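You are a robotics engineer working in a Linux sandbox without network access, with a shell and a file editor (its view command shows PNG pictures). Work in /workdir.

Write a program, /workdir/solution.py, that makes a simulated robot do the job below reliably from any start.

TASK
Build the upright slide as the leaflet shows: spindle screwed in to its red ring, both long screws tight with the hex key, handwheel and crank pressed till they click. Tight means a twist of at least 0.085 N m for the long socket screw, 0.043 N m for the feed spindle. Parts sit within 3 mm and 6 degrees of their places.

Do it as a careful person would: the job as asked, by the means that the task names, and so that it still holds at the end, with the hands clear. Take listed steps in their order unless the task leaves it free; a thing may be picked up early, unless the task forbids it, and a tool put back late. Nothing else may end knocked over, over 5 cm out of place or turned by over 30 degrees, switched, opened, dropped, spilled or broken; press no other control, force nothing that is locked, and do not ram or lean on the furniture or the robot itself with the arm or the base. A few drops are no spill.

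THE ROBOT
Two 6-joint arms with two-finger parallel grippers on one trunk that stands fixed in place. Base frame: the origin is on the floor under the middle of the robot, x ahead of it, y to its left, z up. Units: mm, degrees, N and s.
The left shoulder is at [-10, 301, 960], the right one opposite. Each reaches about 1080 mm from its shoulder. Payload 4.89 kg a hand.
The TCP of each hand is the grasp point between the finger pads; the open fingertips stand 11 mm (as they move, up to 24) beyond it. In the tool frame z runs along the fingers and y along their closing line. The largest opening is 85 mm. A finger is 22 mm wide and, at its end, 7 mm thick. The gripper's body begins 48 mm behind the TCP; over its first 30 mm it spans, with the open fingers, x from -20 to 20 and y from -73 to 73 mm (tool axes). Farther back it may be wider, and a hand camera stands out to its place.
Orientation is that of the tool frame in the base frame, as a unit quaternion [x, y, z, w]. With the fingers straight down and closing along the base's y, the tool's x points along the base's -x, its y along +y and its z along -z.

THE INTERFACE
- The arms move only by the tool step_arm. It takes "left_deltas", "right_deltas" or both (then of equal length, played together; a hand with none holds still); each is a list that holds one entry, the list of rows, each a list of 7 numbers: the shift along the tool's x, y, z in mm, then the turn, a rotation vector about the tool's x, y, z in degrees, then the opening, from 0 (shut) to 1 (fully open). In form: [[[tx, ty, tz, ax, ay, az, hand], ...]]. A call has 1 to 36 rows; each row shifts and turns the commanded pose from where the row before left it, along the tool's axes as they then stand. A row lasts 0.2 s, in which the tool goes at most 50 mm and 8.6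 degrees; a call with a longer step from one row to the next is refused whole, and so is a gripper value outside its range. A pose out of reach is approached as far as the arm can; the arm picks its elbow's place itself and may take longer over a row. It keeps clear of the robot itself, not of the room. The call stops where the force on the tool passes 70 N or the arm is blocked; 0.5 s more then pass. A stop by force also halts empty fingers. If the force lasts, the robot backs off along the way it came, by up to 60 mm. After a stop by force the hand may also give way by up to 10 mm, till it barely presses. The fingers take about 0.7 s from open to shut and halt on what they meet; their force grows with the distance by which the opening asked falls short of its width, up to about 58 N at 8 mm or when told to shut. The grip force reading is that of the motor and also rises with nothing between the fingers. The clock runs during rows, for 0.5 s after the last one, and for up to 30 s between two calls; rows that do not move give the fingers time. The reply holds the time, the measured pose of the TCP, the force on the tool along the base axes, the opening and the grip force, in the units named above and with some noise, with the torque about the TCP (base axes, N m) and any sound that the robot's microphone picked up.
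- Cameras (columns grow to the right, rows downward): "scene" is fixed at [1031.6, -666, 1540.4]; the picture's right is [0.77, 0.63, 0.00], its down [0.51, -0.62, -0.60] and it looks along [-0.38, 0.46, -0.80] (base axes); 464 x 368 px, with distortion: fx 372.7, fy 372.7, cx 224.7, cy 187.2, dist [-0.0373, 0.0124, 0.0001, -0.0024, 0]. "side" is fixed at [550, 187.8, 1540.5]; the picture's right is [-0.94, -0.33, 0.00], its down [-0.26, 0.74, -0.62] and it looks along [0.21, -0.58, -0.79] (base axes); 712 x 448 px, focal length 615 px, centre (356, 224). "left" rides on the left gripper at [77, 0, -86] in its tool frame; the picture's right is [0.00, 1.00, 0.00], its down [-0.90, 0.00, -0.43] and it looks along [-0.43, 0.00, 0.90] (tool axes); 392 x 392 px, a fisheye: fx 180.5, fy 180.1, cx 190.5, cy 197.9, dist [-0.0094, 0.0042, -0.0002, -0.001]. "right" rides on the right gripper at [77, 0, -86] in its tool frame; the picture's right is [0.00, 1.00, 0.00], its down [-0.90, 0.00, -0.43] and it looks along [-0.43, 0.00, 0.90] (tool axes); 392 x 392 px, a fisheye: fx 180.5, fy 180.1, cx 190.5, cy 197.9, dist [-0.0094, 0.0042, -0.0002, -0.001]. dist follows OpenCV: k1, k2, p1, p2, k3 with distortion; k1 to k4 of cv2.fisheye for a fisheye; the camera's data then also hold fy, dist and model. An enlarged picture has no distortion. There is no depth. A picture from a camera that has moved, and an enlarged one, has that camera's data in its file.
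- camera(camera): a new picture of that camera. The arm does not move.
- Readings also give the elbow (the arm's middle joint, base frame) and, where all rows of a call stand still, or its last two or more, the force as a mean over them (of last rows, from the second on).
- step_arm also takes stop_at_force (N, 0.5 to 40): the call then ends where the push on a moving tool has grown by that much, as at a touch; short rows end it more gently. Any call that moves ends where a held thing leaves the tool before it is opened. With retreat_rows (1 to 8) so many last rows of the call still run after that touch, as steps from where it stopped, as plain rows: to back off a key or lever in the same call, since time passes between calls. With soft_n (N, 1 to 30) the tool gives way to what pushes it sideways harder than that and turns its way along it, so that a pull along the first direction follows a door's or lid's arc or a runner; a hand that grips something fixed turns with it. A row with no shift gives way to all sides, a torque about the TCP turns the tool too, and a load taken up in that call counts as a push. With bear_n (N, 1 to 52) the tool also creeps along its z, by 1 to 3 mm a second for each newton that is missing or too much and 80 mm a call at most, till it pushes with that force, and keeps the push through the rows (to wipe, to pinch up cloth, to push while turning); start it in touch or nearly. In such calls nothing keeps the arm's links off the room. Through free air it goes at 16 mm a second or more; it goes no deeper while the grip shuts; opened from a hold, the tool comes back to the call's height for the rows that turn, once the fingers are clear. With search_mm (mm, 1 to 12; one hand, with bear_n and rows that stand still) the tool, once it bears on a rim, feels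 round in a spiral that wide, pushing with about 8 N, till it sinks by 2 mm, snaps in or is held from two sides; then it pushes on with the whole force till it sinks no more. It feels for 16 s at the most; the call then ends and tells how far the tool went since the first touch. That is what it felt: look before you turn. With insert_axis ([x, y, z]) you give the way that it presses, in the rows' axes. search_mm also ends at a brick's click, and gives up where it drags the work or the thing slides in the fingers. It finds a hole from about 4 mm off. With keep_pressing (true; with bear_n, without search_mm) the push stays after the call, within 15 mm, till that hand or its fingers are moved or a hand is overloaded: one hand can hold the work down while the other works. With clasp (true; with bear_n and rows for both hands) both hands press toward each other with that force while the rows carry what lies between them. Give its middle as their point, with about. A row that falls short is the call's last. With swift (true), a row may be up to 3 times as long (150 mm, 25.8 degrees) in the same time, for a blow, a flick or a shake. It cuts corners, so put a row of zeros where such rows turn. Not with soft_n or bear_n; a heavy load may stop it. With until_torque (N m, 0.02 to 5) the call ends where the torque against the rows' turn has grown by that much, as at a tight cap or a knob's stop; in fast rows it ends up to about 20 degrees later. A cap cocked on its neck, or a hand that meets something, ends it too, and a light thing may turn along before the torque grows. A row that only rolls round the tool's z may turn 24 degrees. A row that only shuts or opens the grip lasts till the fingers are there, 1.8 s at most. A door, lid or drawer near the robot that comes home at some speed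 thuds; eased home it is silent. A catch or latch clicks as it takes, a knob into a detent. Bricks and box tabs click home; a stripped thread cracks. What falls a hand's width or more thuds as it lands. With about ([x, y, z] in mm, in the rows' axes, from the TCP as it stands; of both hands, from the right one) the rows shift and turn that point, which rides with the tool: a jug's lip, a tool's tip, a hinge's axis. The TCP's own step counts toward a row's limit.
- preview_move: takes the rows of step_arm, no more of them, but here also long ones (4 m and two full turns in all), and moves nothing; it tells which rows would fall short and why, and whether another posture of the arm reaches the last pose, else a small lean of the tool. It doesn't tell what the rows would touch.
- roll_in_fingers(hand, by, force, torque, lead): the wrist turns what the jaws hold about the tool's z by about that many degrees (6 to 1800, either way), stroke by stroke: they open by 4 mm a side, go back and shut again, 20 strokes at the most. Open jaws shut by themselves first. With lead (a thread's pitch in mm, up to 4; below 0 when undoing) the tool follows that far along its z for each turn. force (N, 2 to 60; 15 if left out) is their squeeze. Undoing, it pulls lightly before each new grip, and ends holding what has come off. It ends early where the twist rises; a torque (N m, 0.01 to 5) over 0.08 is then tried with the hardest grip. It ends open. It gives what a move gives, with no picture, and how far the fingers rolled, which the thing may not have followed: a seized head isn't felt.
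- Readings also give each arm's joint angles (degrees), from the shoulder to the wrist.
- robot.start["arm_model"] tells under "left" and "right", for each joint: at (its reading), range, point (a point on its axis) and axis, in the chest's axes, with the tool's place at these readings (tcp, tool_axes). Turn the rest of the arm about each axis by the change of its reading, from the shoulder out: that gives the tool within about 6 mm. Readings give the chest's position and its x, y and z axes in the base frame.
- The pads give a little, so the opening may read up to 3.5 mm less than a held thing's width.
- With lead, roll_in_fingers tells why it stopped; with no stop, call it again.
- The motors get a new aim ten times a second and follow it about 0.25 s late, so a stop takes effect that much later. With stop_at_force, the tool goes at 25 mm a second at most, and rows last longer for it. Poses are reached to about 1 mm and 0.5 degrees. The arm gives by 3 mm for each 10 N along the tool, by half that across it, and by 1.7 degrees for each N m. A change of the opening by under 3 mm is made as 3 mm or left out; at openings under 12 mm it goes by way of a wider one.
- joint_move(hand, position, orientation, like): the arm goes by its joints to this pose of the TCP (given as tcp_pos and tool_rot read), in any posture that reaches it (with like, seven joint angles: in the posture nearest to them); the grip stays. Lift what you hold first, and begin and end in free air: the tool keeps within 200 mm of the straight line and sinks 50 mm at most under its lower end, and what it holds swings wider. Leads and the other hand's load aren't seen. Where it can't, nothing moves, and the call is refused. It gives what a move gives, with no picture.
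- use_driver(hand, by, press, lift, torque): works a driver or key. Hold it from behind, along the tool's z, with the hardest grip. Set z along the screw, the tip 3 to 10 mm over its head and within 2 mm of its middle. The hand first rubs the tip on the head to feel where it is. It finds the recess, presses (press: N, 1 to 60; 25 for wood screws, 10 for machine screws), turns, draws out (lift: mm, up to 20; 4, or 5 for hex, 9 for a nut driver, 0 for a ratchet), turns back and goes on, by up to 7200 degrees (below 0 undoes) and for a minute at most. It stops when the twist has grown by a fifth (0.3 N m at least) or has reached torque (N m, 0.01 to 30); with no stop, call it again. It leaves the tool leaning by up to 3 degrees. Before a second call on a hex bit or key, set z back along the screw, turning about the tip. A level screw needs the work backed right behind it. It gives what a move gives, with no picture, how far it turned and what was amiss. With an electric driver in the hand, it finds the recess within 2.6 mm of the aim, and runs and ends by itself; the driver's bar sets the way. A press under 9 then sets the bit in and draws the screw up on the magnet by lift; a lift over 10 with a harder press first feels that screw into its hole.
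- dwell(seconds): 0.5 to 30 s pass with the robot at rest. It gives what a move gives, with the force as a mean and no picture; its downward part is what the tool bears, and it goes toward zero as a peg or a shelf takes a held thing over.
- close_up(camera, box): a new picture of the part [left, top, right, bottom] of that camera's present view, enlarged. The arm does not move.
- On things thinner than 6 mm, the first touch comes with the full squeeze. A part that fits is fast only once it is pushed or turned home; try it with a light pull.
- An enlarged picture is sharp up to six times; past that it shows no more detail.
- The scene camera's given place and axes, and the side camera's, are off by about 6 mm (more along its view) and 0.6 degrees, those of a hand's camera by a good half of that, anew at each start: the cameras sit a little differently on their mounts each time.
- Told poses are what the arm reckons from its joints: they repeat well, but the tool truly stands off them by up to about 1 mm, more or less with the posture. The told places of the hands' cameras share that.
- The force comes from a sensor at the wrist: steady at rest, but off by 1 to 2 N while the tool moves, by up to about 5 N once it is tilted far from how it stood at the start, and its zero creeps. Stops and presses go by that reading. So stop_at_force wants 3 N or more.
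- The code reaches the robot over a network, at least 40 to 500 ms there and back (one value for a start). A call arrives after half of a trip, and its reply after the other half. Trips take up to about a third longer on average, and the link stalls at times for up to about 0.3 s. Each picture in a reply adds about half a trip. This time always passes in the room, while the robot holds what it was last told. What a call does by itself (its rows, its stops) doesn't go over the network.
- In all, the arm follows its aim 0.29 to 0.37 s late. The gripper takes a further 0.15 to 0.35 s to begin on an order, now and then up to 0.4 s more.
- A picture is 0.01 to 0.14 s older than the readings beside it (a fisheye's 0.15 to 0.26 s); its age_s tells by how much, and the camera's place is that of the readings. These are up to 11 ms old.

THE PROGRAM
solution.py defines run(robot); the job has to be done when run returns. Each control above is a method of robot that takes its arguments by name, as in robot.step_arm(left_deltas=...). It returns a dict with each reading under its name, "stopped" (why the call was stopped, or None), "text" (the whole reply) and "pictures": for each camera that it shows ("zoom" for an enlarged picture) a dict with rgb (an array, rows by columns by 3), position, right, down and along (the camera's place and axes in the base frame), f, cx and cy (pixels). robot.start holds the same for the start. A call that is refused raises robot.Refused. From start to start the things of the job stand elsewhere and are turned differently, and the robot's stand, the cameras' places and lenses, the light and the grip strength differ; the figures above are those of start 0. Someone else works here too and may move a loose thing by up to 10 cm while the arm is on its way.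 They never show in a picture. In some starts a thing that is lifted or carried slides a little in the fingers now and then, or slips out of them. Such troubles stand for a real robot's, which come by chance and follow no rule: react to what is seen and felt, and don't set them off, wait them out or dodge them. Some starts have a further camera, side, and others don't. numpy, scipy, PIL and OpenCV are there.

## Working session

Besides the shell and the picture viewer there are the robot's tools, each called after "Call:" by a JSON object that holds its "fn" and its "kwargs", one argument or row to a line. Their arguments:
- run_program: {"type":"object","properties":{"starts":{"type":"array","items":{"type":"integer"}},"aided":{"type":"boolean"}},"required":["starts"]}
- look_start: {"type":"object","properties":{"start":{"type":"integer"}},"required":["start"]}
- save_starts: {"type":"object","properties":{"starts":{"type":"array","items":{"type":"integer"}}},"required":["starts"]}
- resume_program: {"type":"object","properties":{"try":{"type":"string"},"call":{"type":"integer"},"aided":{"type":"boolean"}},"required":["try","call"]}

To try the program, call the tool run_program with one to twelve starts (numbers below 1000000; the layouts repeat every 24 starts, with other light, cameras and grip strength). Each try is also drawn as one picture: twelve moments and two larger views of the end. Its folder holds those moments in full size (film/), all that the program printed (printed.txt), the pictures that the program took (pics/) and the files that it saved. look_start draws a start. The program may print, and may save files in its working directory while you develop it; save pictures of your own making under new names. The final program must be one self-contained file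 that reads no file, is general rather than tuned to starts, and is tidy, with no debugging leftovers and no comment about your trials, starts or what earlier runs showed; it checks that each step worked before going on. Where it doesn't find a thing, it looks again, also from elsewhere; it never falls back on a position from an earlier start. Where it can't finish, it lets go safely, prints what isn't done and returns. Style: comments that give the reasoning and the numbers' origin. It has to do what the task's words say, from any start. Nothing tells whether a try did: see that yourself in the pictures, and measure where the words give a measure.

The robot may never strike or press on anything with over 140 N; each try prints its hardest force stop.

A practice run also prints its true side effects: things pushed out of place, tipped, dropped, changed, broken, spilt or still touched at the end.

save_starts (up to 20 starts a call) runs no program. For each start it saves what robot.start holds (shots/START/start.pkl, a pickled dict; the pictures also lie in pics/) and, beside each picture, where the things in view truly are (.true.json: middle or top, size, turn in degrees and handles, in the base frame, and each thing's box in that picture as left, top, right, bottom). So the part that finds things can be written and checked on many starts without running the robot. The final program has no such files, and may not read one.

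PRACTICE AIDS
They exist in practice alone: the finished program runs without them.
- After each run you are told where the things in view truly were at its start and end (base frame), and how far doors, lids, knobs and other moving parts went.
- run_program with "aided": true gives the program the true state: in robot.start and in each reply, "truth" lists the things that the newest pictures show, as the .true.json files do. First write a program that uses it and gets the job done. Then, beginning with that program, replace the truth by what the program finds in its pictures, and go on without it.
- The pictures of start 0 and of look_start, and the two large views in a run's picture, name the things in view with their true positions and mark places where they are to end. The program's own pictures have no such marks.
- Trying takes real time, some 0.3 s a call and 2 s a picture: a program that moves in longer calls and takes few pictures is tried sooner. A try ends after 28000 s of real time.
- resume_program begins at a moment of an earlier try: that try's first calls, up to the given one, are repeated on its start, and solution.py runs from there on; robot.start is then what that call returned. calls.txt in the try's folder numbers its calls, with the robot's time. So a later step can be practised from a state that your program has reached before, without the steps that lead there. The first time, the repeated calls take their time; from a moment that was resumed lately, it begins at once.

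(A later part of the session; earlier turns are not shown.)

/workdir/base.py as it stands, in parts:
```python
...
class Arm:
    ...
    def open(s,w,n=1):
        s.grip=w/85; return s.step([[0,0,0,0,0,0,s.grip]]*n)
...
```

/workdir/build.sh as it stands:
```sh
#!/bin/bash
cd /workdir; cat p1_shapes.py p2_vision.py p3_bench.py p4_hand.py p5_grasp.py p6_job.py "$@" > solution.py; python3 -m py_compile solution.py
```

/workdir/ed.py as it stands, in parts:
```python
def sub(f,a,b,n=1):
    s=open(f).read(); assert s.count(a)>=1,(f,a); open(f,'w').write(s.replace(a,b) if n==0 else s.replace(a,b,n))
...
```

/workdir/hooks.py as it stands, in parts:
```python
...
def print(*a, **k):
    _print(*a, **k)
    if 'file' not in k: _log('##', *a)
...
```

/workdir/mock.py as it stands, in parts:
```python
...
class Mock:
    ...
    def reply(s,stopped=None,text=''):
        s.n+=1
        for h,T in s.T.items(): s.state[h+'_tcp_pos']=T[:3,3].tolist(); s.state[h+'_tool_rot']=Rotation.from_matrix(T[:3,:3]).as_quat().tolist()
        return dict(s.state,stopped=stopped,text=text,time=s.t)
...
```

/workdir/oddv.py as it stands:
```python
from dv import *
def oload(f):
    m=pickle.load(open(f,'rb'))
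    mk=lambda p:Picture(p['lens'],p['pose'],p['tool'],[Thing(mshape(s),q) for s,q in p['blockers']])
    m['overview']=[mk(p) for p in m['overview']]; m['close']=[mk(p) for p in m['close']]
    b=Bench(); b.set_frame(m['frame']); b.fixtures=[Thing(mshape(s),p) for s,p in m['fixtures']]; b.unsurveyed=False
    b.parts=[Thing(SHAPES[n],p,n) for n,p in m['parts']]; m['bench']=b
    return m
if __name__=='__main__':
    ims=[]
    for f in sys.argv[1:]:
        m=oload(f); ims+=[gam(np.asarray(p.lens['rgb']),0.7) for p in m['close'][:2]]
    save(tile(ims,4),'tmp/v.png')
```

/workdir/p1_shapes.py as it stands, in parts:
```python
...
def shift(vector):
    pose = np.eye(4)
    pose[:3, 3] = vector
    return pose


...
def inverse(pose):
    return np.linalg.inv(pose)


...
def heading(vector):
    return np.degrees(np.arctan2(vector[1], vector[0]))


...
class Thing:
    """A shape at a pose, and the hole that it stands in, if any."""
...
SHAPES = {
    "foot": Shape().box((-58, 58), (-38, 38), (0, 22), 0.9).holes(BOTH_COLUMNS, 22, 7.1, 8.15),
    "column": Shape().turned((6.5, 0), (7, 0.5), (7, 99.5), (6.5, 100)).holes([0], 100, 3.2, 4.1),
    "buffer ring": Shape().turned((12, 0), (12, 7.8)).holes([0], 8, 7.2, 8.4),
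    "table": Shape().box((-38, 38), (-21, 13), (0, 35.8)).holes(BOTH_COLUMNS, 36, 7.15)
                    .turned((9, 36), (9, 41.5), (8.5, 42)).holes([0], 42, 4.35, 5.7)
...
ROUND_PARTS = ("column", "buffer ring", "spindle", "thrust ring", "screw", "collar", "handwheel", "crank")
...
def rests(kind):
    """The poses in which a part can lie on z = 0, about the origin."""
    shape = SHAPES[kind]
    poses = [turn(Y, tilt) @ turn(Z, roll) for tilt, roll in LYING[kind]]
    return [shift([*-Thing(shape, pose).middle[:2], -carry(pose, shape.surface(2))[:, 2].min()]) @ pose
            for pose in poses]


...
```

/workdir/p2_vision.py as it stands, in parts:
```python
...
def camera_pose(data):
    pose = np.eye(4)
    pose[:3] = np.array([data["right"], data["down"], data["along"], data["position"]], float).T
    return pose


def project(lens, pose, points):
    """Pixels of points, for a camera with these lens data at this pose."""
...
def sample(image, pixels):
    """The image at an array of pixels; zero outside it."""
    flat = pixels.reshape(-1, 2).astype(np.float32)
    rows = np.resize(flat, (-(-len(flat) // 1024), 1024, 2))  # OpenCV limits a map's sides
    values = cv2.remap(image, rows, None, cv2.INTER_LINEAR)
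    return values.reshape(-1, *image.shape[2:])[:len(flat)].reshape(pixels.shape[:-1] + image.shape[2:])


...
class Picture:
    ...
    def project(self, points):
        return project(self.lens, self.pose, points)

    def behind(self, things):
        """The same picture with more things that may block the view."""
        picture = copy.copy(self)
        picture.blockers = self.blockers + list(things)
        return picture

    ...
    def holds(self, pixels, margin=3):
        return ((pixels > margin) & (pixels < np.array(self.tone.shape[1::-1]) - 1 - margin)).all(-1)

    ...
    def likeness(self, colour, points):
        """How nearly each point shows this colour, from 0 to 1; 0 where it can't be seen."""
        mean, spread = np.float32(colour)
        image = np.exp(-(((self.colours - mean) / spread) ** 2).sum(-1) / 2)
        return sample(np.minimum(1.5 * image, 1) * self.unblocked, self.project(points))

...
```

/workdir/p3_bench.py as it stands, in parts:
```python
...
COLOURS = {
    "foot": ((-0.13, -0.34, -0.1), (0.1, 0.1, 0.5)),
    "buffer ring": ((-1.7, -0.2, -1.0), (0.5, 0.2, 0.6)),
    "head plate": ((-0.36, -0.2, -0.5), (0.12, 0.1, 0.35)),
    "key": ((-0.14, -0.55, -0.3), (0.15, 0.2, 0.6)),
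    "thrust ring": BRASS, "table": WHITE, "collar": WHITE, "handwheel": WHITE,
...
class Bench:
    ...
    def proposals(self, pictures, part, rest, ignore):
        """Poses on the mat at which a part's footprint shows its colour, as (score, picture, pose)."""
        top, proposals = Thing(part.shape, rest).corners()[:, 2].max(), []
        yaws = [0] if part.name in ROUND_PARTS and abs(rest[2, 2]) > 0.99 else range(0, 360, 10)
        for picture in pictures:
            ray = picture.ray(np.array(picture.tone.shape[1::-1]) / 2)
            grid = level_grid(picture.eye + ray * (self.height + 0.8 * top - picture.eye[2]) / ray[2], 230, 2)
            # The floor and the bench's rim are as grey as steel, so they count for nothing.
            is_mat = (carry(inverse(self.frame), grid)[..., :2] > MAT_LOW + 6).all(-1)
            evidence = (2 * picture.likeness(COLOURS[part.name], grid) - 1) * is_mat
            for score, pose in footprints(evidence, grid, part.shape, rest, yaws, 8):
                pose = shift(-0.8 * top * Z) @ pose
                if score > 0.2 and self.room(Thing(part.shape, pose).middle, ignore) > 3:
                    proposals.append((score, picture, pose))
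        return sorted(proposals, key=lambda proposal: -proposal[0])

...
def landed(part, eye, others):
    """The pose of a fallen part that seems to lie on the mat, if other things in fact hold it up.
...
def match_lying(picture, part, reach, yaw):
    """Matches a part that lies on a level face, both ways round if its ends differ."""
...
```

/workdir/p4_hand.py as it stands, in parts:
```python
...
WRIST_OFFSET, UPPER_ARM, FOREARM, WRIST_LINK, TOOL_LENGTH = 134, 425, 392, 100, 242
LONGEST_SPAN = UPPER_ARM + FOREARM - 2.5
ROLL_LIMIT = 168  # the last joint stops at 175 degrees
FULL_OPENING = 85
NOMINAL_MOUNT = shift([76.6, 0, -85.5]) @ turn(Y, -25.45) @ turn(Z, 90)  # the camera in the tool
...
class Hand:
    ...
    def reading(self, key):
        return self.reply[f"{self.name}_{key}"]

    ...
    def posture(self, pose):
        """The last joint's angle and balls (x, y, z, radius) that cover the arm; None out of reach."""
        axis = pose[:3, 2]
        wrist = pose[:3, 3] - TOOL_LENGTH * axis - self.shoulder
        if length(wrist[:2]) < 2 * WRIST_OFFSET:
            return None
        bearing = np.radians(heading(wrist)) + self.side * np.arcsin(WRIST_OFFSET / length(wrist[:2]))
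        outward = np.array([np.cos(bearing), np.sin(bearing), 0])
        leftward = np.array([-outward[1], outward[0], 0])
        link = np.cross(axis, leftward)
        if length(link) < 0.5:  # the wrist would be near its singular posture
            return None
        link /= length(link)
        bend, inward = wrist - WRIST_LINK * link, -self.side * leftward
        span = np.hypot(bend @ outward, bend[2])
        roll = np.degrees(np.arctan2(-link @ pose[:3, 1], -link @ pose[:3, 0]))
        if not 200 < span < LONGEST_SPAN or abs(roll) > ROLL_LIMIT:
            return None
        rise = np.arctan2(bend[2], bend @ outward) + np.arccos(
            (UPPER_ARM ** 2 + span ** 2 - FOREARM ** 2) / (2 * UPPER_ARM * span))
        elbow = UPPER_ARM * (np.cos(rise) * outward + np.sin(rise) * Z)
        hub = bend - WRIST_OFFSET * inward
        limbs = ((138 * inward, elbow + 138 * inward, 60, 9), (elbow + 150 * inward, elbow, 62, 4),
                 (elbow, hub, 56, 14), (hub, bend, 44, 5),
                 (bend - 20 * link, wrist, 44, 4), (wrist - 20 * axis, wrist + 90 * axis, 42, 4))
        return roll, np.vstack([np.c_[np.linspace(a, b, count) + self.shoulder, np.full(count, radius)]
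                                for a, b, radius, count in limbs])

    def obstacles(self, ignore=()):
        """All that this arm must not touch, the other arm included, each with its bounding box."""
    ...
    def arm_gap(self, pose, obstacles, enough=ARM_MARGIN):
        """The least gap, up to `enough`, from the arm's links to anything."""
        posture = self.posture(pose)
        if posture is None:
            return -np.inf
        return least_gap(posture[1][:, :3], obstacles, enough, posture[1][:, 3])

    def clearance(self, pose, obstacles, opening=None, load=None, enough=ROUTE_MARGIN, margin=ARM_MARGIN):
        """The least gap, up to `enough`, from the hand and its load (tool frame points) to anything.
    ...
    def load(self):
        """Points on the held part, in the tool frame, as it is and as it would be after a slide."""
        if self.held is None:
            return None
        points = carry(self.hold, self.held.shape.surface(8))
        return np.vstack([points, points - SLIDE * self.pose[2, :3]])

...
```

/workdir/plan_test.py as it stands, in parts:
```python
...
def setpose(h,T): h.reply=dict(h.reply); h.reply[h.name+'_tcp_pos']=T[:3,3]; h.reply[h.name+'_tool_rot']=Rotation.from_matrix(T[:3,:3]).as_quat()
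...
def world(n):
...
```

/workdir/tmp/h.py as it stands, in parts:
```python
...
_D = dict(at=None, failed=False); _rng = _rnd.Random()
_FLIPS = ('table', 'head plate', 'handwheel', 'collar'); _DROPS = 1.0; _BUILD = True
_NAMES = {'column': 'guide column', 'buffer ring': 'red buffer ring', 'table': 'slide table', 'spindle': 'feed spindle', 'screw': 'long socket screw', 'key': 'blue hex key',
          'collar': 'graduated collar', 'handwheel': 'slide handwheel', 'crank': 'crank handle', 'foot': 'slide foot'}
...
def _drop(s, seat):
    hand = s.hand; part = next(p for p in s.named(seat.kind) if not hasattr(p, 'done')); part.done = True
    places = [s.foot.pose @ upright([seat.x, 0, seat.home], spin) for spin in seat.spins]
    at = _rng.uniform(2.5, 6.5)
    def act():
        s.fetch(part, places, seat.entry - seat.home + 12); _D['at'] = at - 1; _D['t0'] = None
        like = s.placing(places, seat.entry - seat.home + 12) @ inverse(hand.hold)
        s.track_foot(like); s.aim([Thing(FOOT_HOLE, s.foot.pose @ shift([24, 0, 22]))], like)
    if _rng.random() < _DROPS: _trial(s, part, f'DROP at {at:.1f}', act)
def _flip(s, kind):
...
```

View /workdir/tmp/v.png

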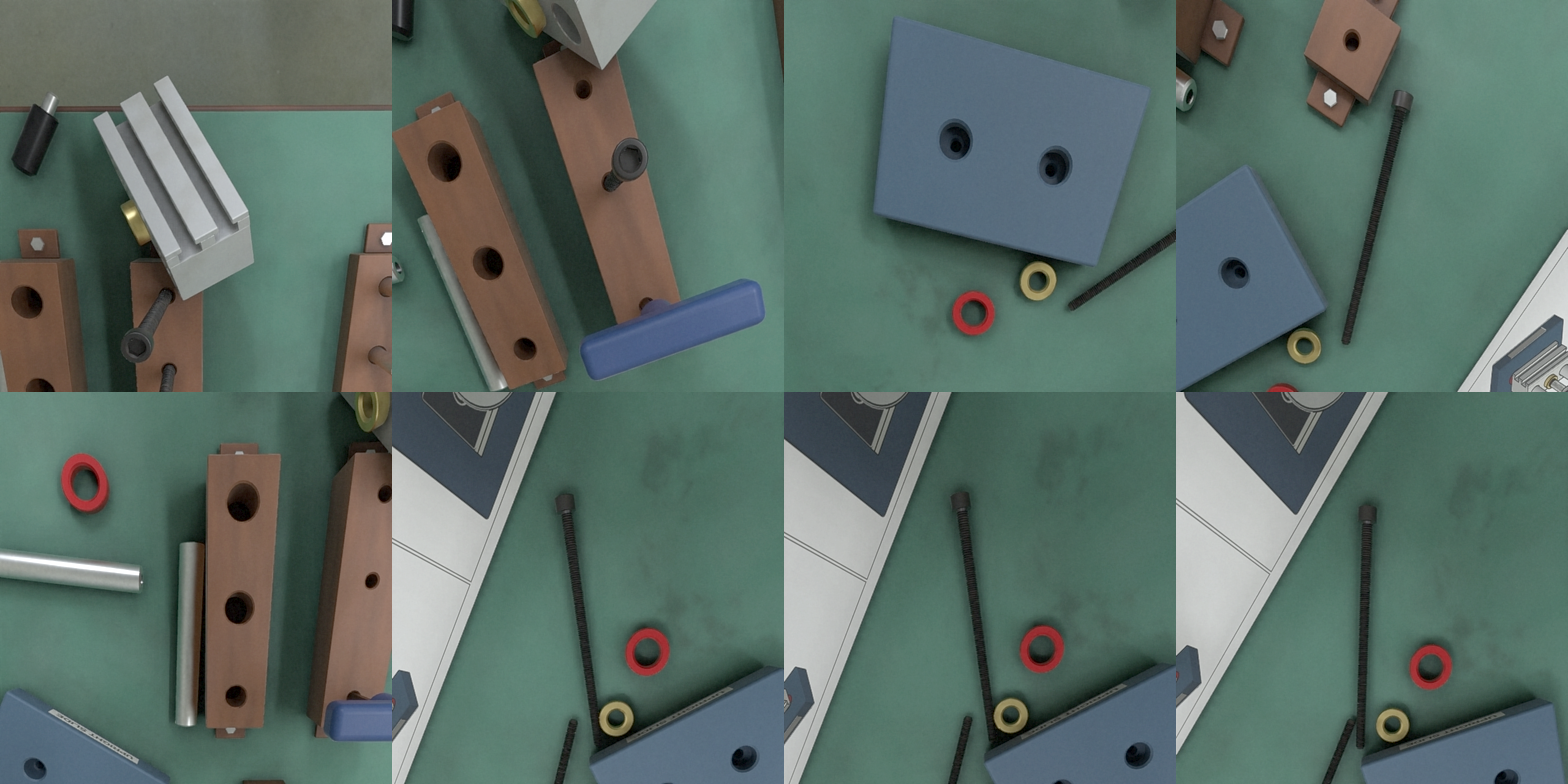

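```bash
cd /workdir && cat > t_rod.py <<'E'
from oddv import *
for f in sys.argv[1:]:
    m=oload(f); b=m['bench']; part=Thing(SHAPES[m['kind']],None,m['kind']); part.has_fallen=True; t=m['truth']; c=np.array(t['centre'])
    pics=m['close'] or m['overview']; print(f,c,t['yaw'])
    for pic in pics:
        px=pic.project(c)
        if pic.holds(px): print('   colour',sample(pic.colours,px[None])[0], 'like',pic.likeness(COLOURS[part.name],c[None]))
    rest=rests(part.name)[0]
    for s,pic,pose in b.proposals(pics,part,rest,[part]+b.fixtures[1:3]+[o for o in b.parts if o.name=='foot'])[:6]:
        th=Thing(part.shape,pose,part.name); l=landed(th,pic.eye,b.known); r=match_lying(pic.behind(b.known),th,9,12); th2=Thing(part.shape,l,part.name); r2=match_lying(pic.behind(b.known),th2,9,12)
        print(f'   s{s:.2f}',th.middle-c,f'{heading(pose[:3,2]):.0f} q{r.quality:.2f}',Thing(part.shape,r.pose).middle-c,'landed',th2.middle-c,f'q{r2.quality:.2f}')
E
python3 t_rod.py runs/045_start0/odd0{79,81,82,83}.pkl runs/045_start0/odd{105,109,111}.pkl
```

```text
runs/045_start0/odd079.pkl [ 901. -228.  744.] 15.0
   colour [-0.36 -0.06 -1.44] like [0.81]
   colour [-0.36 -0.06 -1.33] like [0.92]
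   colour [-0.34 -0.04 -1.3 ] like [0.85]
   s0.38 [-285.27  108.99    0.28] 50 q0.55 [-287.37  109.69    0.28] landed [-285.27  108.99    0.28] q0.55
   s0.31 [-34.99 -93.45   0.28] -120 q0.78 [-38.93 -95.71   0.28] landed [-33.86 -94.45   6.28] q0.80
   s0.29 [-173.27   88.99    0.28] 0 q0.79 [-173.63   90.67    0.28] landed [-173.88   87.37    6.28] q0.71
   s0.29 [-167.66   90.43    0.28] 180 q1.00 [-167.66   91.14    0.28] landed [-165.2    87.68   10.28] q0.96
   s0.27 [-18.36  53.6    0.28] -70 q0.54 [-16.83  54.03   0.28] landed [-18.36  53.6    0.28] q0.54
   s0.25 [  4.34 -27.57   0.28] 100 q0.52 [  2.89 -27.89   0.28] landed [  4.34 -27.57   0.28] q0.52
runs/045_start0/odd081.pkl [ 901. -228.  744.] 15.0
   colour [-0.44 -0.07 -1.28] like [0.98]
   s0.24 [ 11.59 -56.61   0.28] 100 q0.47 [ 13.79 -56.14   0.28] landed [ 11.59 -56.61   0.28] q0.47
   s0.24 [ 1.59 -0.61  0.28] -80 q0.82 [ 0.15 -2.78  0.28] landed [ 1.59 -0.61  0.28] q0.82
runs/045_start0/odd082.pkl [ 901. -228.  744.] 15.0
   colour [-0.39 -0.05 -1.22] like [1.]
   s0.27 [ 11.2  -38.75   0.28] 110 q0.67 [  9.89 -39.15   0.28] landed [ 11.2  -38.75   0.28] q0.67
   s0.26 [-6.8  19.25  0.28] -70 q0.64 [-5.4  16.9   0.28] landed [-6.8  19.25  0.28] q0.64
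runs/045_start0/odd083.pkl [ 901. -228.  744.] 15.0
   colour [-0.31 -0.06 -1.16] like [0.96]
   colour [-0.26 -0.02 -1.32] like [0.54]
   colour [-0.26 -0.02 -1.16] like [0.61]
   colour [-0.38 -0.04 -1.24] like [0.97]
   s0.59 [-171.01   22.33    0.28] 180 q0.83 [-169.96   23.53    0.28] landed [-163.93   19.8    18.28] q0.86
   s0.51 [-170.84   23.06    0.28] 180 q0.83 [-165.4    26.07    0.28] landed [-170.26   20.48   18.28] q0.91
   s0.51 [-168.1    22.59    0.28] 180 q0.88 [-172.32   23.57    0.28] landed [-174.94   19.78   20.28] q0.89
   s0.38 [-276.1   134.59    0.28] 50 q0.62 [-278.2   135.79    0.28] landed [-276.1   134.59    0.28] q0.62
   s0.36 [-136.19   96.49    0.28] 170 q0.64 [-131.59   95.45    0.28] landed [-152.18  100.15   36.28] q0.58
   s0.29 [-297.76   86.66    0.28] 40 q0.62 [-288.5    95.      0.28] landed [-297.76   86.66    0.28] q0.62
runs/045_start0/odd105.pkl [ 935. -330.  744.] 40.0
   colour [-0.27 -0.06 -1.07] like [0.82]
   colour [-0.26 -0.07 -1.19] like [0.8]
   colour [-0.29 -0.05 -1.18] like [0.84]
   s0.42 [-202.8   124.25    0.28] 180 q0.99 [-202.99  122.76    0.28] landed [-194.14  122.11   22.28] q0.92
   s0.39 [ 2.29 -5.04  0.28] 130 q0.87 [-5.74  5.01  0.28] landed [ 1.78 -5.36  2.28] q0.86
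   s0.36 [-312.4   212.08    0.28] 40 q0.58 [-311.03  213.29    0.28] landed [-312.4   212.08    0.28] q0.58
   s0.35 [-205.16  123.78    0.28] 180 q0.99 [-205.21  123.36    0.28] landed [-204.35  121.93   20.28] q0.91
   s0.32 [-208.4   124.08    0.28] 180 q0.99 [-208.66  123.42    0.28] landed [-211.55  123.16   10.28] q0.89
   s0.29 [-20.8   24.25   0.28] 130 q0.87 [-20.66  24.36   0.28] landed [-22.64  26.46  10.28] q0.66
runs/045_start0/odd109.pkl [ 935. -330.  744.] 40.0
   colour [-0.4  -0.15 -1.36] like [1.]
   s0.52 [0.45 0.01 0.28] -50 q0.82 [-4.87  6.03  0.28] landed [ 0.44 -0.02  4.28] q0.93
runs/045_start0/odd111.pkl [ 939. -327.  744.] 36.0
   colour [-0.38 -0.1  -1.32] like [1.]
   s0.35 [ 15.88 -20.82   0.28] 130 q0.62 [ 13.36 -17.12   0.28] landed [ 15.74 -20.7    2.28] q0.62
   s0.33 [-60.12  27.18   0.28] 60 q0.60 [-64.26  23.4    0.28] landed [-58.73  26.4    6.28] q0.57
```

```bash
cd /workdir && sed -n '632,645p' runs/045_start1/calls.txt | cut -c1-250; sed -n '395,415p' runs/045_start1/log.txt | cut -c1-220; ls runs/045_start1/pics | tail -3; sed -n 1,50p mock.py
```

```text
632 1106.8 s step_arm
633 1107.0 s close_up
634 1115.5 s step_arm
635 1117.5 s step_arm
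636 1117.8 s close_up
637 1120.1 s step_arm
638 1120.3 s close_up
639 1125.9 s camera
640 1127.3 s step_arm
641 1148.5 s camera
642 1170.5 s step_arm
643 1193.1 s camera
644 1216.8 s step_arm
645 1238.9 s camera
[1071.7|612] look tilt 0 dist 254 f 430 cpu 0.2
[1071.7|613] @@   seen 62 1 [] truly [150. -84.  55.] tilt 170 low 0
[1071.7|613] ##   setback: the key is not where it was
[1077.7|616] look tilt 0 dist 321 f 307 cpu 0.2
[1080.6|618] look tilt 0 dist 321 f 393 cpu 0.2
[1091.0|621] look tilt 0 dist 320 f 393 cpu 0.2
[1093.8|623] look tilt 0 dist 319 f 390 cpu 0.2
[1096.4|625] look tilt 0 dist 320 f 390 cpu 0.2
[1098.9|627] look tilt 0 dist 320 f 394 cpu 0.2
[1101.7|629] look tilt 0 dist 320 f 394 cpu 0.2
[1104.2|631] look tilt 0 dist 320 f 390 cpu 0.2
[1106.8|633] look tilt 0 dist 320 f 390 cpu 0.2
[1117.5|636] look tilt 0 dist 320 f 422 cpu 0.3
[1120.1|638] look tilt 0 dist 320 f 422 cpu 0.2
[1120.1|638] look RAISED no place from which to look
[1120.1|639] @@   seen 63 11 [] truly [150. -84.  55.] tilt 170 low 0
[1120.1|639] survey RAISED not found: key
[1120.1|639] ##   setback: not found: key
[1127.3|640] look RAISED no place from which to look
[1127.3|640] look RAISED no place from which to look
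[1127.3|640] look RAISED no place from which to look
700_scene.png
701_scene.json
701_scene.png
"""runs the whole program on a kinematic stand-in: true places, perfect matches"""
import sys
import dv
from dv import *
from plan_test import names,set_leaflet
G=dv.__dict__
class Mock:
    class Refused(Exception): pass
    def __init__(s,n):
        s.start=pickle.load(open(f'shots/{n}/start.pkl','rb')); s.state={k:v for k,v in s.start.items() if k!='pictures'}; s.T={}; s.t=0; s.n=0; s.width=0; s.pics=0
        for h in ('left','right'):
            T=shift(s.start[h+'_tcp_pos']); T[:3,:3]=Rotation.from_quat(s.start[h+'_tool_rot']).as_matrix(); s.T[h]=T
    def reply(s,stopped=None,text=''):
        s.n+=1
        for h,T in s.T.items(): s.state[h+'_tcp_pos']=T[:3,3].tolist(); s.state[h+'_tool_rot']=Rotation.from_matrix(T[:3,:3]).as_quat().tolist()
        return dict(s.state,stopped=stopped,text=text,time=s.t)
    def step_arm(s,**k):
        h='left' if 'left_deltas' in k else 'right'; rows=k[h+'_deltas'][0]; assert 1<=len(rows)<=36
        for r in rows:
            assert length(r[:3])<=50 and (length(r[3:6])<=8.6 or abs(r[5])<=24 and length(r[:5])==0) and 0<=r[6]<=1,r
            D=shift(r[:3]); D[:3,:3]=Rotation.from_rotvec(r[3:6],degrees=True).as_matrix(); s.T[h]=s.T[h]@D; s.t+=0.2
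            if r[6]>0: s.width=0
            s.state[h+'_gripper_width']=max(r[6]*85,s.width)
        s.t+=1
        return s.reply(text='heard: snap' if 'bear_n' in k else '')
    def close_up(s,camera,box):
        C=s.T[camera]@NOMINAL_MOUNT; s.pics+=1
        return dict(s.reply(),pictures={'zoom':dict(rgb=np.zeros((8,8,3),np.uint8),right=C[:3,0],down=C[:3,1],along=C[:3,2],position=C[:3,3],f=500,cx=4,cy=4)})
    def roll_in_fingers(s,hand,**k):
        s.T[hand]=shift(-9*Z)@s.T[hand]; s.width=0; s.state[hand+'_gripper_width']=18; s.t+=140; return s.reply('the twist rose')
    def use_driver(s,hand,**k):
        s.T[hand]=shift(-15*Z)@s.T[hand]@turn(Z,0); s.t+=160; return s.reply('the twist has grown','turned: 2100')
def fuzz(n,seed):
    from plan_test import world
    rng=np.random.default_rng(seed); j=world(n); b=j.bench; loose=[p for p in b.parts if not p.hole]; moved=[]
    for p in loose: p.pose=shift([*rng.uniform(-0.7,0.7,2),0])@p.pose
    for i in rng.permutation(len(loose))[:0 if seed<1000 else 3]:
        p=loose[i]
        for _ in range(200):
            d=rng.uniform(30,100)*upright((0,0,0),rng.uniform(0,360))[:3,0]; pose=shift(d)@turn(Z,rng.uniform(-180,180),p.middle)@p.pose
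            m=p.middle+d; q=carry(inverse(b.frame),m)
            if b.gap(p,pose)>12 and q[0]<240 and -440<q[1]<130 and length((m-j.hand.shoulder)[:2])<1040: p.pose=pose; moved.append(p.name); break
    return [(p.name,p.pose) for p in loose],moved
def simulate(n,verbose=False):
    seed=n; n=n%24
    r=Mock(n); out=[]; fuzzed=fuzz(n,seed)[0] if seed>=24 else None
    G['match']=lambda pic,thing,plays:Match(thing.pose,0.9,np.zeros(len(plays))); G['edge_fit']=lambda p,t:0
    o,ex,ey=rackframe(n); G['rack_guesses']=lambda p:[(1,upright(o,heading(ex)))]
    Hand.calibrate=lambda s,si,a,height_error:a
    Picture.likeness=lambda s,c,p:np.float32([1])
```

```bash
cd /workdir && cat plan_test.py; ls runs/045_start1/pics | grep zoom | tail -3; f=$(ls runs/045_start1/pics/*zoom.json | tail -1); cat $f | cut -c1-600
```

```text
"""plans all grasps offline from the true places"""
from dv import *
np.set_printoptions(precision=0,suppress=True)
names={'slide foot':'foot','red buffer ring':'buffer ring','slide table':'table','thrust ring':'thrust ring','head plate':'head plate','graduated collar':'collar','slide handwheel':'handwheel','crank handle':'crank'}
class R: pass
def setpose(h,T): h.reply=dict(h.reply); h.reply[h.name+'_tcp_pos']=T[:3,3]; h.reply[h.name+'_tool_rot']=Rotation.from_matrix(T[:3,:3]).as_quat()
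def set_leaflet(b,n):
    x,a,lo,hi=pickle.load(open('leaflets.pkl','rb'))[n]; b.fixtures[-1]=leaflet(b.frame@upright([x,-150,0],a),(lo,hi))
def world(n):
    r=R(); r.start=pickle.load(open(f'shots/{n}/start.pkl','rb')); j=Job(r); o,ex,ey=rackframe(n); j.bench.set_frame(upright(o,heading(ex))); j.bench.unsurveyed=False; set_leaflet(j.bench,n)
    mid=carry(j.bench.frame,[*(MAT_LOW+MAT_HIGH)/2,0]); j.hand=min(j.hands,key=lambda h:length(h.shoulder-mid))
    for h in j.hands: h.travel=(lambda h:lambda goal:setpose(h,goal))(h)
    j.hand.other.park()
    for t in truth(n):
        if t['name'] in names:
            k=names[t['name']]; j.bench.parts.append(Thing(SHAPES[k],upright([*t['centre'][:2],740],t['yaw']+{'crank':-90,'foot':180}.get(k,0))@rests(k)[0],k))
    return j
if __name__=='__main__':
  for n in (map(int,sys.argv[1:]) if sys.argv[1:] else range(24)):
    j=world(n); out=[]; t0=time.time(); foot=j.foot; h=j.hand
    def lean(g): return round(np.degrees(np.arccos(-g.pose[2,2])))
    def pick(part,g): j.last=(part,g)
    def set_down(places):
        part,g=j.last; out.append(f'move {part.name} lean {lean(g)} w{g.width} by {length(places[0][:3,3]-part.position):.0f}'); part.pose=places[0]
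    def rack(key,spins): out.append(f'turn key {spins[0]}'); key.pose=j.bench.free_hole(key)@turn(Z,spins[0])
    j.pick=pick; j.set_down=set_down; j.rack=rack; j.inspect=j.read_label=lambda p:None
    try: j.ready_foot()
    except Setback as e: out.append(f'!!! {e}'); j.built=[foot]
    for seat in [*COLUMN_SEATS,*RING_SEATS,TABLE_SEAT,SPINDLE_SEAT,THRUST_SEAT,PLATE_SEAT,*SCREW_SEATS,Seat('key',-24,136,136,[]),COLLAR_SEAT,WHEEL_SEAT,CRANK_SEAT]:
        part=[p for p in j.named(seat.kind) if p not in j.built][0]; fall=RING_FALL*(seat.kind=='buffer ring')
        places=[foot.pose@upright([seat.x,0,seat.home+fall],s) for s in seat.spins]; lift=seat.entry-seat.home-fall+12
        try:
            j.fetch(part,places,lift); g=j.last[1]
            if lean(g) not in (0,20): out.append(f'{part.name} lean {lean(g)}')
            p=best_placing(h,part,g.hold,g.width,places,lift)
        except Setback as e: out.append(f'!!! {e}'); p=places[0]
        if seat.kind=='key': part.pose=j.bench.free_hole(part); continue
        part.pose=shift(-(fall+{'spindle':9,'screw':6,'handwheel':1.2}.get(seat.kind,0))*Z)@p
        j.built.append(part)
    print(n,h.name,*out,f'{time.time()-t0:.0f}s',sep=' | ',flush=True)
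673_zoom.png
675_zoom.json
675_zoom.png
{"position": [853.8, -415.2, 1059.2], "right": [-0.343, -0.9394, -0.0012], "down": [-0.9353, 0.3414, 0.093], "along": [-0.0869, 0.0329, -0.9957], "f": 421.7, "cx": 197.3, "cy": 246.4, "age_s": 0.215}
```

```bash
cd /workdir && cat > t_corner.py <<'E'
from plan_test import *
j=world(1); h=j.hand; b=j.bench
d=json.load(open('runs/045_start1/pics/675_zoom.json'))
T=camera_pose(d)@inverse(NOMINAL_MOUNT); U,_,V=np.linalg.svd(T[:3,:3]); T[:3,:3]=U@V
setpose(h,T); h.reply[h.name+'_gripper_width']=0; b.unsurveyed=True
ob=h.obstacles(); np.set_printoptions(precision=2)
print(T, h.posture(T) and h.posture(T)[0], h.arm_gap(T,ob,40), h.clearance(T,ob))
wrist = T[:3,3]-TOOL_LENGTH*T[:3,2]-h.shoulder; print(wrist)
for dz in (0,1,2,-1,-2,-4): print(dz,h.posture(shift(dz*Z)@T) is not None)
E
python3 t_corner.py
```

```text
[[   0.88   -0.34    0.32  813.9 ]
 [  -0.32   -0.94   -0.12 -400.51]
 [   0.34   -0.     -0.94  952.57]
 [   0.      0.      0.      1.  ]] None -inf -inf
[675.63  47.79 219.71]
0 False
1 False
2 False
-1 False
-2 False
-4 False
```

```bash
cd /workdir && cat >> t_corner.py <<'E'
import dv
dv.ROLL_LIMIT=200; print(h.posture(T) and h.posture(T)[0]); dv.LONGEST_SPAN+=20; print(h.posture(T) and h.posture(T)[0])
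E
python3 t_corner.py | tail -2
```

```text
168.03536666011055
168.03536666011055
```

```bash
cd /workdir && cat > e21.py <<'E'
from ed import *
sub('p3_bench.py','''        yaws = [0] if part.name in ROUND_PARTS and abs(rest[2, 2]) > 0.99 else range(0, 360, 10)
''','''        step = 3 if part.name == "screw" else 10  # so slender, it soon misses its footprint
        yaws = [0] if part.name in ROUND_PARTS and abs(rest[2, 2]) > 0.99 else range(0, 360, step)
''')
sub('p4_hand.py','''        if not 200 < span < LONGEST_SPAN or abs(roll) > ROLL_LIMIT:
''','''        # A move may end a little past the limit, and there has to be a way back from there.
        roll_limit = min(max(abs(self.reading("joint angles")[-1]) + 2, ROLL_LIMIT), ROLL_STOP - 1)
        if not 200 < span < LONGEST_SPAN or abs(roll) > roll_limit:
''')
sub('p4_hand.py','''ROLL_LIMIT = 168  # the last joint stops at 175 degrees''','''ROLL_LIMIT, ROLL_STOP = 168, 175  # of the last joint''')
sub('hooks_rec.py',"if _rng.random() < _DROPS: _trial","if seat.kind in _KINDS and _rng.random() < _DROPS: _trial")
sub('hooks_rec.py',"_BUILD = True\n","_BUILD = True; _KINDS = tuple(SHAPES)\n")
E
python3 e21.py; python3 t_rod.py runs/045_start0/odd0{79,82,83}.pkl runs/045_start0/odd{105,111}.pkl | grep -v colour | awk '/^runs/{n=0} {if(n++<4)print}'; cp hooks_rec.py tmp/h.py && echo "_FLIPS = (); _DROPS = 0.6; _KINDS = ('column', 'spindle', 'screw', 'key')" >> tmp/h.py && ./build.sh hooks.py tmp/h.py
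```

```text
runs/045_start0/odd079.pkl [ 901. -228.  744.] 15.0
   s0.51 [-1.66  0.43  0.28] 105 q0.88 [-1.26  0.38  0.28] landed [-1.66  0.43  0.28] q0.88
   s0.41 [-0.89  0.64  0.28] 105 q0.90 [ 0.74 -4.99  0.28] landed [-0.89  0.64  0.28] q0.90
   s0.37 [-277.27  118.99    0.28] 48 q0.55 [-279.56  118.81    0.28] landed [-277.27  118.99    0.28] q0.55
runs/045_start0/odd082.pkl [ 901. -228.  744.] 15.0
   s0.57 [-0.8  -0.75  0.28] 105 q0.89 [-0.87  0.2   0.28] landed [-0.8  -0.75  0.28] q0.89
runs/045_start0/odd083.pkl [ 901. -228.  744.] 15.0
   s0.59 [-171.01   22.33    0.28] 180 q0.83 [-169.96   23.53    0.28] landed [-163.93   19.8    18.28] q0.86
   s0.51 [-170.84   23.06    0.28] 180 q0.83 [-165.4    26.07    0.28] landed [-170.26   20.48   18.28] q0.91
   s0.51 [-168.1    22.59    0.28] 180 q0.88 [-172.32   23.57    0.28] landed [-174.94   19.78   20.28] q0.89
runs/045_start0/odd105.pkl [ 935. -330.  744.] 40.0
   s0.44 [-314.4   232.08    0.28] 45 q0.58 [-318.67  229.11    0.28] landed [-314.4   232.08    0.28] q0.58
   s0.42 [-202.8   124.25    0.28] 180 q0.99 [-202.99  122.76    0.28] landed [-194.14  122.11   22.28] q0.92
   s0.41 [ 2.29 -5.04  0.28] -51 q0.86 [-5.7   4.98  0.28] landed [ 2.29 -5.04  0.28] q0.86
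runs/045_start0/odd111.pkl [ 939. -327.  744.] 36.0
   s0.59 [-0.12  1.18  0.28] -54 q0.80 [ 0.22 -0.36  0.28] landed [-0.14  1.07  4.28] q0.81
   s0.37 [-74.12   5.18   0.28] -123 q0.79 [-76.38   4.38   0.28] landed [-72.41   4.92   6.28] q0.76
```

Call:
{"fn": "run_program", "kwargs": {
  "starts": [2,4],
  "aided": true
}}

```text
start 2: the program ran to its end; ended at 1108 s after 550 calls; force stops 0; side effects: none; picture: runs/046_start2/film.png
truly, at the start (base frame, mm): slide foot middle [798.0, -270.0, 751.0], turned -83.0 degrees; guide column middle [735.0, -140.0, 794.0], turned -90.0 degrees; red buffer ring middle [710.0, -214.0, 744.0], turned 98.0 degrees; guide column middle [780.0, -140.0, 794.0], turned -90.0 degrees; red buffer ring middle [713.0, -21.0, 744.0], turned 145.0 degrees; slide table middle [769.0, -398.0, 761.0], turned 8.0 degrees; thrust ring middle [998.0, -238.0, 743.0], turned 171.0 degrees; head plate middle [793.0, -503.0, 748.0], turned 45.0 degrees; graduated collar middle [936.0, -263.0, 746.0], turned -53.0 degrees; long socket screw middle [734.0, -72.0, 806.0], turned -90.0 degrees; long socket screw middle [770.0, -72.0, 806.0], turned -90.0 degrees; feed spindle middle [825.0, -140.0, 786.0], turned -90.0 degrees; slide handwheel middle [917.0, -397.0, 748.0], turned 75.0 degrees; crank handle middle [711.0, -266.0, 746.0], turned 143.0 degrees; stepped shaft middle [730.0, 40.0, 774.0], turned -90.0 degrees; short shaft middle [765.0, 40.0, 767.0], turned -90.0 degrees
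truly, at the end (base frame, mm): slide foot middle [798.0, -270.0, 751.0], turned -83.0 degrees; guide column middle [735.0, -140.0, 794.0], turned -90.0 degrees; red buffer ring middle [710.0, -214.0, 744.0], turned 98.0 degrees; guide column middle [889.0, -203.0, 747.0], turned -82.0 degrees; red buffer ring middle [713.0, -21.0, 744.0], turned 145.0 degrees; slide table middle [769.0, -398.0, 761.0], turned 8.0 degrees; thrust ring middle [998.0, -238.0, 743.0], turned 171.0 degrees; head plate middle [793.0, -503.0, 748.0], turned 45.0 degrees; graduated collar middle [936.0, -263.0, 746.0], turned -53.0 degrees; long socket screw middle [885.0, -464.0, 744.0], turned 34.0 degrees; long socket screw middle [681.0, -358.0, 743.0], turned -68.0 degrees; feed spindle middle [865.0, -248.0, 782.0], turned 163.0 degrees; slide handwheel middle [917.0, -397.0, 748.0], turned 75.0 degrees; crank handle middle [711.0, -266.0, 746.0], turned 143.0 degrees; blue hex key middle [826.0, -72.0, 797.0], turned -90.0 degrees
  setback: the column left the fingers
  setback: the column is not where it was
  setback: the spindle left the fingers
  setback: the spindle is not where it was
  setback: the spindle is not where it was
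  setback: the spindle is not where it was
  setback: the spindle is not where it was
  setback: the spindle is not where it was
  setback: the spindle is not where it was
  setback: the spindle is not where it was
  setback: the spindle is not where it was
  setback: the spindle is not where it was
  setback: the spindle is not where it was
  setback: the spindle is not where it was
  setback: the screw left the fingers
  setback: the screw is not where it was
  setback: no room to put the screw down
  setback: the screw left the fingers
  setback: the screw is not where it was

start 4: the program ran to its end; ended at 1048 s after 663 calls; force stops 0; side effects: none; picture: runs/046_start4/film.png
truly, at the start (base frame, mm): slide foot middle [871.0, -299.0, 751.0], turned 28.0 degrees; guide column middle [735.0, -90.0, 794.0], turned -90.0 degrees; red buffer ring middle [980.0, 3.0, 744.0], turned 46.0 degrees; guide column middle [780.0, -90.0, 794.0], turned -90.0 degrees; red buffer ring middle [720.0, 30.0, 744.0], turned -52.0 degrees; slide table middle [715.0, -280.0, 761.0], turned 147.0 degrees; thrust ring middle [767.0, 25.0, 743.0], turned 10.0 degrees; head plate middle [736.0, -396.0, 748.0], turned 21.0 degrees; graduated collar middle [900.0, -130.0, 746.0], turned 130.0 degrees; long socket screw middle [734.0, -22.0, 806.0], turned -90.0 degrees; long socket screw middle [770.0, -22.0, 806.0], turned -90.0 degrees; feed spindle middle [825.0, -90.0, 786.0], turned -90.0 degrees; slide handwheel middle [903.0, -448.0, 748.0], turned -51.0 degrees; crank handle middle [761.0, -186.0, 746.0], turned 118.0 degrees; stepped shaft middle [730.0, 90.0, 774.0], turned -90.0 degrees; short shaft middle [765.0, 90.0, 767.0], turned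 -90.0 degrees
truly, at the end (base frame, mm): slide foot middle [871.0, -299.0, 751.0], turned 28.0 degrees; guide column middle [809.0, -178.0, 790.0], turned -128.0 degrees; red buffer ring middle [980.0, 3.0, 744.0], turned 46.0 degrees; guide column middle [982.0, -250.0, 747.0], turned 121.0 degrees; red buffer ring middle [720.0, 30.0, 744.0], turned -52.0 degrees; slide table middle [715.0, -280.0, 761.0], turned 147.0 degrees; thrust ring middle [767.0, 25.0, 743.0], turned 10.0 degrees; head plate middle [736.0, -396.0, 748.0], turned 21.0 degrees; graduated collar middle [900.0, -130.0, 746.0], turned 130.0 degrees; long socket screw middle [734.0, -22.0, 806.0], turned -90.0 degrees; long socket screw middle [770.0, -22.0, 806.0], turned -90.0 degrees; feed spindle middle [949.0, -294.0, 782.0], turned 138.0 degrees; slide handwheel middle [903.0, -448.0, 748.0], turned -51.0 degrees; crank handle middle [761.0, -186.0, 746.0], turned 118.0 degrees; blue hex key middle [901.0, -234.0, 755.0], turned -114.0 degrees; leaflet middle [1129.0, -284.0, 873.0], turned -103.0 degrees
  setback: the column left the fingers
  setback: the column is not where it was
  setback: the column left the fingers
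  setback: the column is not where it was
  setback: the spindle left the fingers
  setback: the spindle is not where it was
  setback: the spindle is not where it was
  setback: the spindle is not where it was
  setback: the spindle is not where it was
  setback: the spindle is not where it was
  setback: the spindle is not where it was
  setback: the spindle is not where it was
  setback: the spindle is not where it was
  setback: the spindle is not where it was
  setback: the spindle is not where it was
  setback: the spindle is not where it was
  setback: the key left the fingers
  setback: the key is not where it was
  setback: no way to take hold of the key
  setback: no way to take hold of the key
  setback: no way to take hold of the key
  setback: no way to take hold of the key
  setback: no way to take hold of the key
  setback: no way to take hold of the key
  setback: no way to take hold of the key
  setback: no way to take hold of the key
  setback: no way to take hold of the key
  setback: no way to take hold of the key
```

```bash
cd /workdir; for s in 2 4; do grep -h "@@" runs/046_start$s/log.txt | cut -c1-200 | awk '/seen/{n++; if(n>5) next} /DROP/{n=0} {print}'; echo; done; grep -B14 -A8 -m1 "no room to put the screw" runs/046_start2/log.txt | cut -c1-220
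```

```text
[ 145.8| 65] @@ DROP at 4.7 column -> [154. -63.   6.] tilt 90 low -2
[ 187.1| 93] @@   seen 6 12 [(154.0, -63.0, 7.0, 90)] truly [154. -63.   6.] tilt 90 low -2
[ 198.0| 96] @@   seen 7 1 [(154.0, -63.0, 7.0, 90)] truly [154. -63.   6.] tilt 90 low -2
[ 201.7| 99] @@   seen 8 1 [(154.0, -63.0, 7.0, 90)] truly [154. -63.   6.] tilt 90 low -2
[ 201.7|100] @@ RESULT ok 2 setbacks [154. -63.   6.] tilt 90 low -2 off 1 tilt 90
[ 237.7|117] @@ DROP at 5.3 spindle -> [ 130. -108.   41.] tilt 0 low 0
[ 284.5|145] @@   seen 11 12 [(32.0, 66.0, 45.0, 90)] truly [ 130. -108.   41.] tilt 0 low 0
[ 293.8|148] @@   seen 12 1 [] truly [ 130. -108.   41.] tilt 0 low 0
[ 334.4|176] @@   seen 14 12 [] truly [ 130. -108.   41.] tilt 0 low 0
[ 400.7|207] @@   seen 16 12 [] truly [ 130. -108.   41.] tilt 0 low 0
[ 446.9|235] @@   seen 18 12 [] truly [ 130. -108.   41.] tilt 0 low 0
[ 773.4|413] @@ RESULT FAILED 12 setbacks [ 130. -108.   41.] tilt 0 low 0 
[ 805.2|427] @@ DROP at 3.8 screw -> [ 46. 104.  29.] tilt 114 low -1
[ 845.7|455] @@   seen 34 12 [(45.0, 103.0, 31.0, 69)] truly [ 46. 104.  29.] tilt 114 low -1
[ 857.7|458] @@   seen 35 1 [(45.0, 99.0, 29.0, 66)] truly [ 46. 104.  29.] tilt 114 low -1
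[ 861.6|461] @@   seen 36 1 [(45.0, 102.0, 31.0, 111)] truly [ 46. 104.  29.] tilt 114 low -1
[ 971.7|481] @@   seen 37 1 [(151.0, -324.0, 5.0, 90)] truly [ 150. -324.    3.] tilt 89 low -4
[ 971.7|482] @@ RESULT ok 3 setbacks [ 150. -324.    3.] tilt 89 low -4 off 2 tilt 90
[1000.8|495] @@ DROP at 4.3 screw -> [ 74. -79.  24.] tilt 88 low 16
[1042.2|523] @@   seen 40 12 [(73.0, -79.0, 25.0, 87)] truly [ 74. -79.  24.] tilt 88 low 16
[1053.0|526] @@   seen 41 1 [(74.0, -79.0, 25.0, 87)] truly [ 74. -79.  24.] tilt 88 low 16
[1056.5|529] @@   seen 42 1 [(74.0, -79.0, 25.0, 87)] truly [ 74. -79.  24.] tilt 88 low 16
[1105.9|549] @@   seen 43 1 [(-48.0, -216.0, 5.0, 90)] truly [ -54. -218.    2.] tilt 88 low -5
[1105.9|550] @@ RESULT ok 2 setbacks [ -54. -218.    2.] tilt 88 low -5 off 7 tilt 90

[ 135.0| 68] @@ DROP at 4.3 column -> [ 74. -88.  49.] tilt 0 low 0
[ 169.3| 96] @@   seen 6 12 [(74.0, -87.0, 50.0, 0), (2.0, 84.0, 7.0, 90)] truly [ 74. -88.  49.] tilt 0 low 0
[ 177.8| 99] @@   seen 7 1 [(75.0, -88.0, 50.0, 0)] truly [ 74. -88.  49.] tilt 0 low 0
[ 180.1|102] @@   seen 8 1 [(75.0, -88.0, 50.0, 0)] truly [ 74. -88.  49.] tilt 0 low 0
[ 180.1|103] @@ RESULT ok 2 setbacks [ 74. -88.  49.] tilt 0 low 0 off 1 tilt 0
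[ 205.2|116] @@ DROP at 4.8 column -> [ 247. -160.    6.] tilt 90 low -3
[ 245.8|144] @@   seen 11 12 [(247.0, -159.0, 7.0, 90), (277.0, -142.0, 50.0, 0), (197.0, -183.0, 23.0, 105), (168.0, -242.0, 23.0, 90)] truly [ 247. -160.    6.] tilt 90 low -3
[ 254.1|147] @@   seen 12 1 [(247.0, -159.0, 7.0, 90)] truly [ 247. -160.    6.] tilt 90 low -3
[ 256.8|150] @@   seen 13 1 [(247.0, -160.0, 7.0, 90)] truly [ 247. -160.    6.] tilt 90 low -3
[ 256.8|151] @@ RESULT ok 2 setbacks [ 247. -160.    6.] tilt 90 low -3 off 1 tilt 90
[ 284.0|164] @@ DROP at 5.8 spindle -> [ 214. -204.   41.] tilt 0 low 0
[ 326.7|194] @@   seen 16 12 [] truly [ 214. -204.   41.] tilt 0 low 0
[ 364.4|222] @@   seen 18 12 [(132.0, -267.0, 23.0, 102)] truly [ 214. -204.   41.] tilt 0 low 0
[ 372.7|225] @@   seen 19 1 [] truly [ 214. -204.   41.] tilt 0 low 0
[ 421.8|255] @@   seen 21 12 [(-83.0, -32.0, 9.0, 90)] truly [ 214. -204.   41.] tilt 0 low 0
[ 429.1|258] @@   seen 22 1 [] truly [ 214. -204.   41.] tilt 0 low 0
[ 736.1|466] @@ RESULT FAILED 12 setbacks [ 214. -204.   41.] tilt 0 low 0 
[ 768.3|480] @@ DROP at 4.4 key -> [ 166. -144.   14.] tilt 83 low -11
[ 816.6|510] @@   seen 42 12 [(167.0, -142.0, 8.0, 90)] truly [ 166. -144.   14.] tilt 83 low -11
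[ 824.2|513] @@   seen 43 1 [(166.0, -144.0, 12.0, 81)] truly [ 166. -144.   14.] tilt 83 low -11
[ 827.7|516] @@   seen 44 1 [(166.0, -144.0, 12.0, 81)] truly [ 166. -144.   14.] tilt 83 low -11
[ 831.9|519] @@   seen 45 1 [(166.0, -144.0, 12.0, 81)] truly [ 166. -144.   14.] tilt 83 low -11
[ 864.9|545] @@   seen 46 12 [(165.0, -143.0, 12.0, 81)] truly [ 166. -144.   14.] tilt 83 low -11
[1040.7|662] @@ RESULT FAILED 12 setbacks [ 166. -144.   14.] tilt 83 low -11 

[ 834.1|446] look tilt 0 dist 320 f 421 cpu 0.2
[ 837.0|448] look tilt 0 dist 321 f 425 cpu 0.2
[ 840.0|450] look tilt 0 dist 320 f 389 cpu 0.2
[ 842.8|452] look tilt 0 dist 319 f 389 cpu 0.2
[ 845.7|454] look tilt 0 dist 320 f 389 cpu 0.2
[ 845.7|455] @@   seen 34 12 [(45.0, 103.0, 31.0, 69)] truly [ 46. 104.  29.] tilt 114 low -1
[ 857.7|457] look tilt 0 dist 255 f 411 cpu 0.2
[ 857.7|458] @@   seen 35 1 [(45.0, 99.0, 29.0, 66)] truly [ 46. 104.  29.] tilt 114 low -1
[ 857.7|458] survey [('table', [769.0, -398.0, 762.0]), ('handwheel', [917.0, -397.0, 749.0]), ('head plate', [793.0, -503.0, 749.0]), ('collar', [936.0, -263.0, 747.0]), ('crank', [711.0, -266.0, 748.0]), ('buffer ring'
[ 861.6|460] look tilt 0 dist 254 f 413 cpu 0.2
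[ 861.6|461] @@   seen 36 1 [(45.0, 102.0, 31.0, 111)] truly [ 46. 104.  29.] tilt 114 low -1
[ 875.0|464]   settle [ -0.48  -1.13 -14.34] 0.47 [ 0.12 -0.03  0.06] 0.32
[ 878.0|465]     step_arm {'stop_at_force': 6} [785.8, -7.3, 775.6] F [-0.9, 0.1, 1.1] T [-0.03, -0.13, -0.04] w 19.9 
[ 881.8|467] pick ('screw', '[785.62  -7.63 776.36] z[-0. -0. -1.] yaw -100', 20, 'w', 4.9, 'hold', '[-89.04   0.   -18.63] z[0.93 0.01 0.36] yaw -0') cpu 0.1
[ 881.8|467] shed RAISED no room to put the screw down
[ 881.8|467] ##   setback: no room to put the screw down
[ 922.6|468]     step_arm {'stop_at_force': 10} [784.1, -7.9, 1040.8] F [-0.9, 0.2, 0.7] T [-0.03, -0.14, -0.03] w 4.9 
[ 940.0|470]     step_arm {'stop_at_force': 5} [901.9, -491.5, 951.3] F [-0.2, 1.0, 1.4] T [-0.07, 0.0, -0.04] w 4.9 
[ 948.3|471]     step_arm {'stop_at_force': 5} [900.6, -489.7, 860.9] F [-0.6, 0.6, 1.2] T [-0.02, -0.07, -0.02] w 4.9 
[ 956.4|472]     step_arm {'stop_at_force': 5} [900.5, -487.9, 771.4] F [-0.8, 0.5, 1.1] T [-0.03, -0.08, -0.01] w 4.9 
[ 958.2|473]     step_arm {'stop_at_force': 5} [900.8, -487.6, 767.3] F [-0.9, 0.2, 2.3] T [-0.05, -0.15, 0.0] w 4.9 stopped in row 5 (right hand): the force on the tool changed by as muc
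[ 967.2|477]     step_arm {'stop_at_force': 10} [896.8, -481.7, 854.5] F [-0.8, 0.1, 1.0] T [0.05, -0.07, -0.01] w 25.9 
[ 969.2|478] shed None cpu 1.8
```

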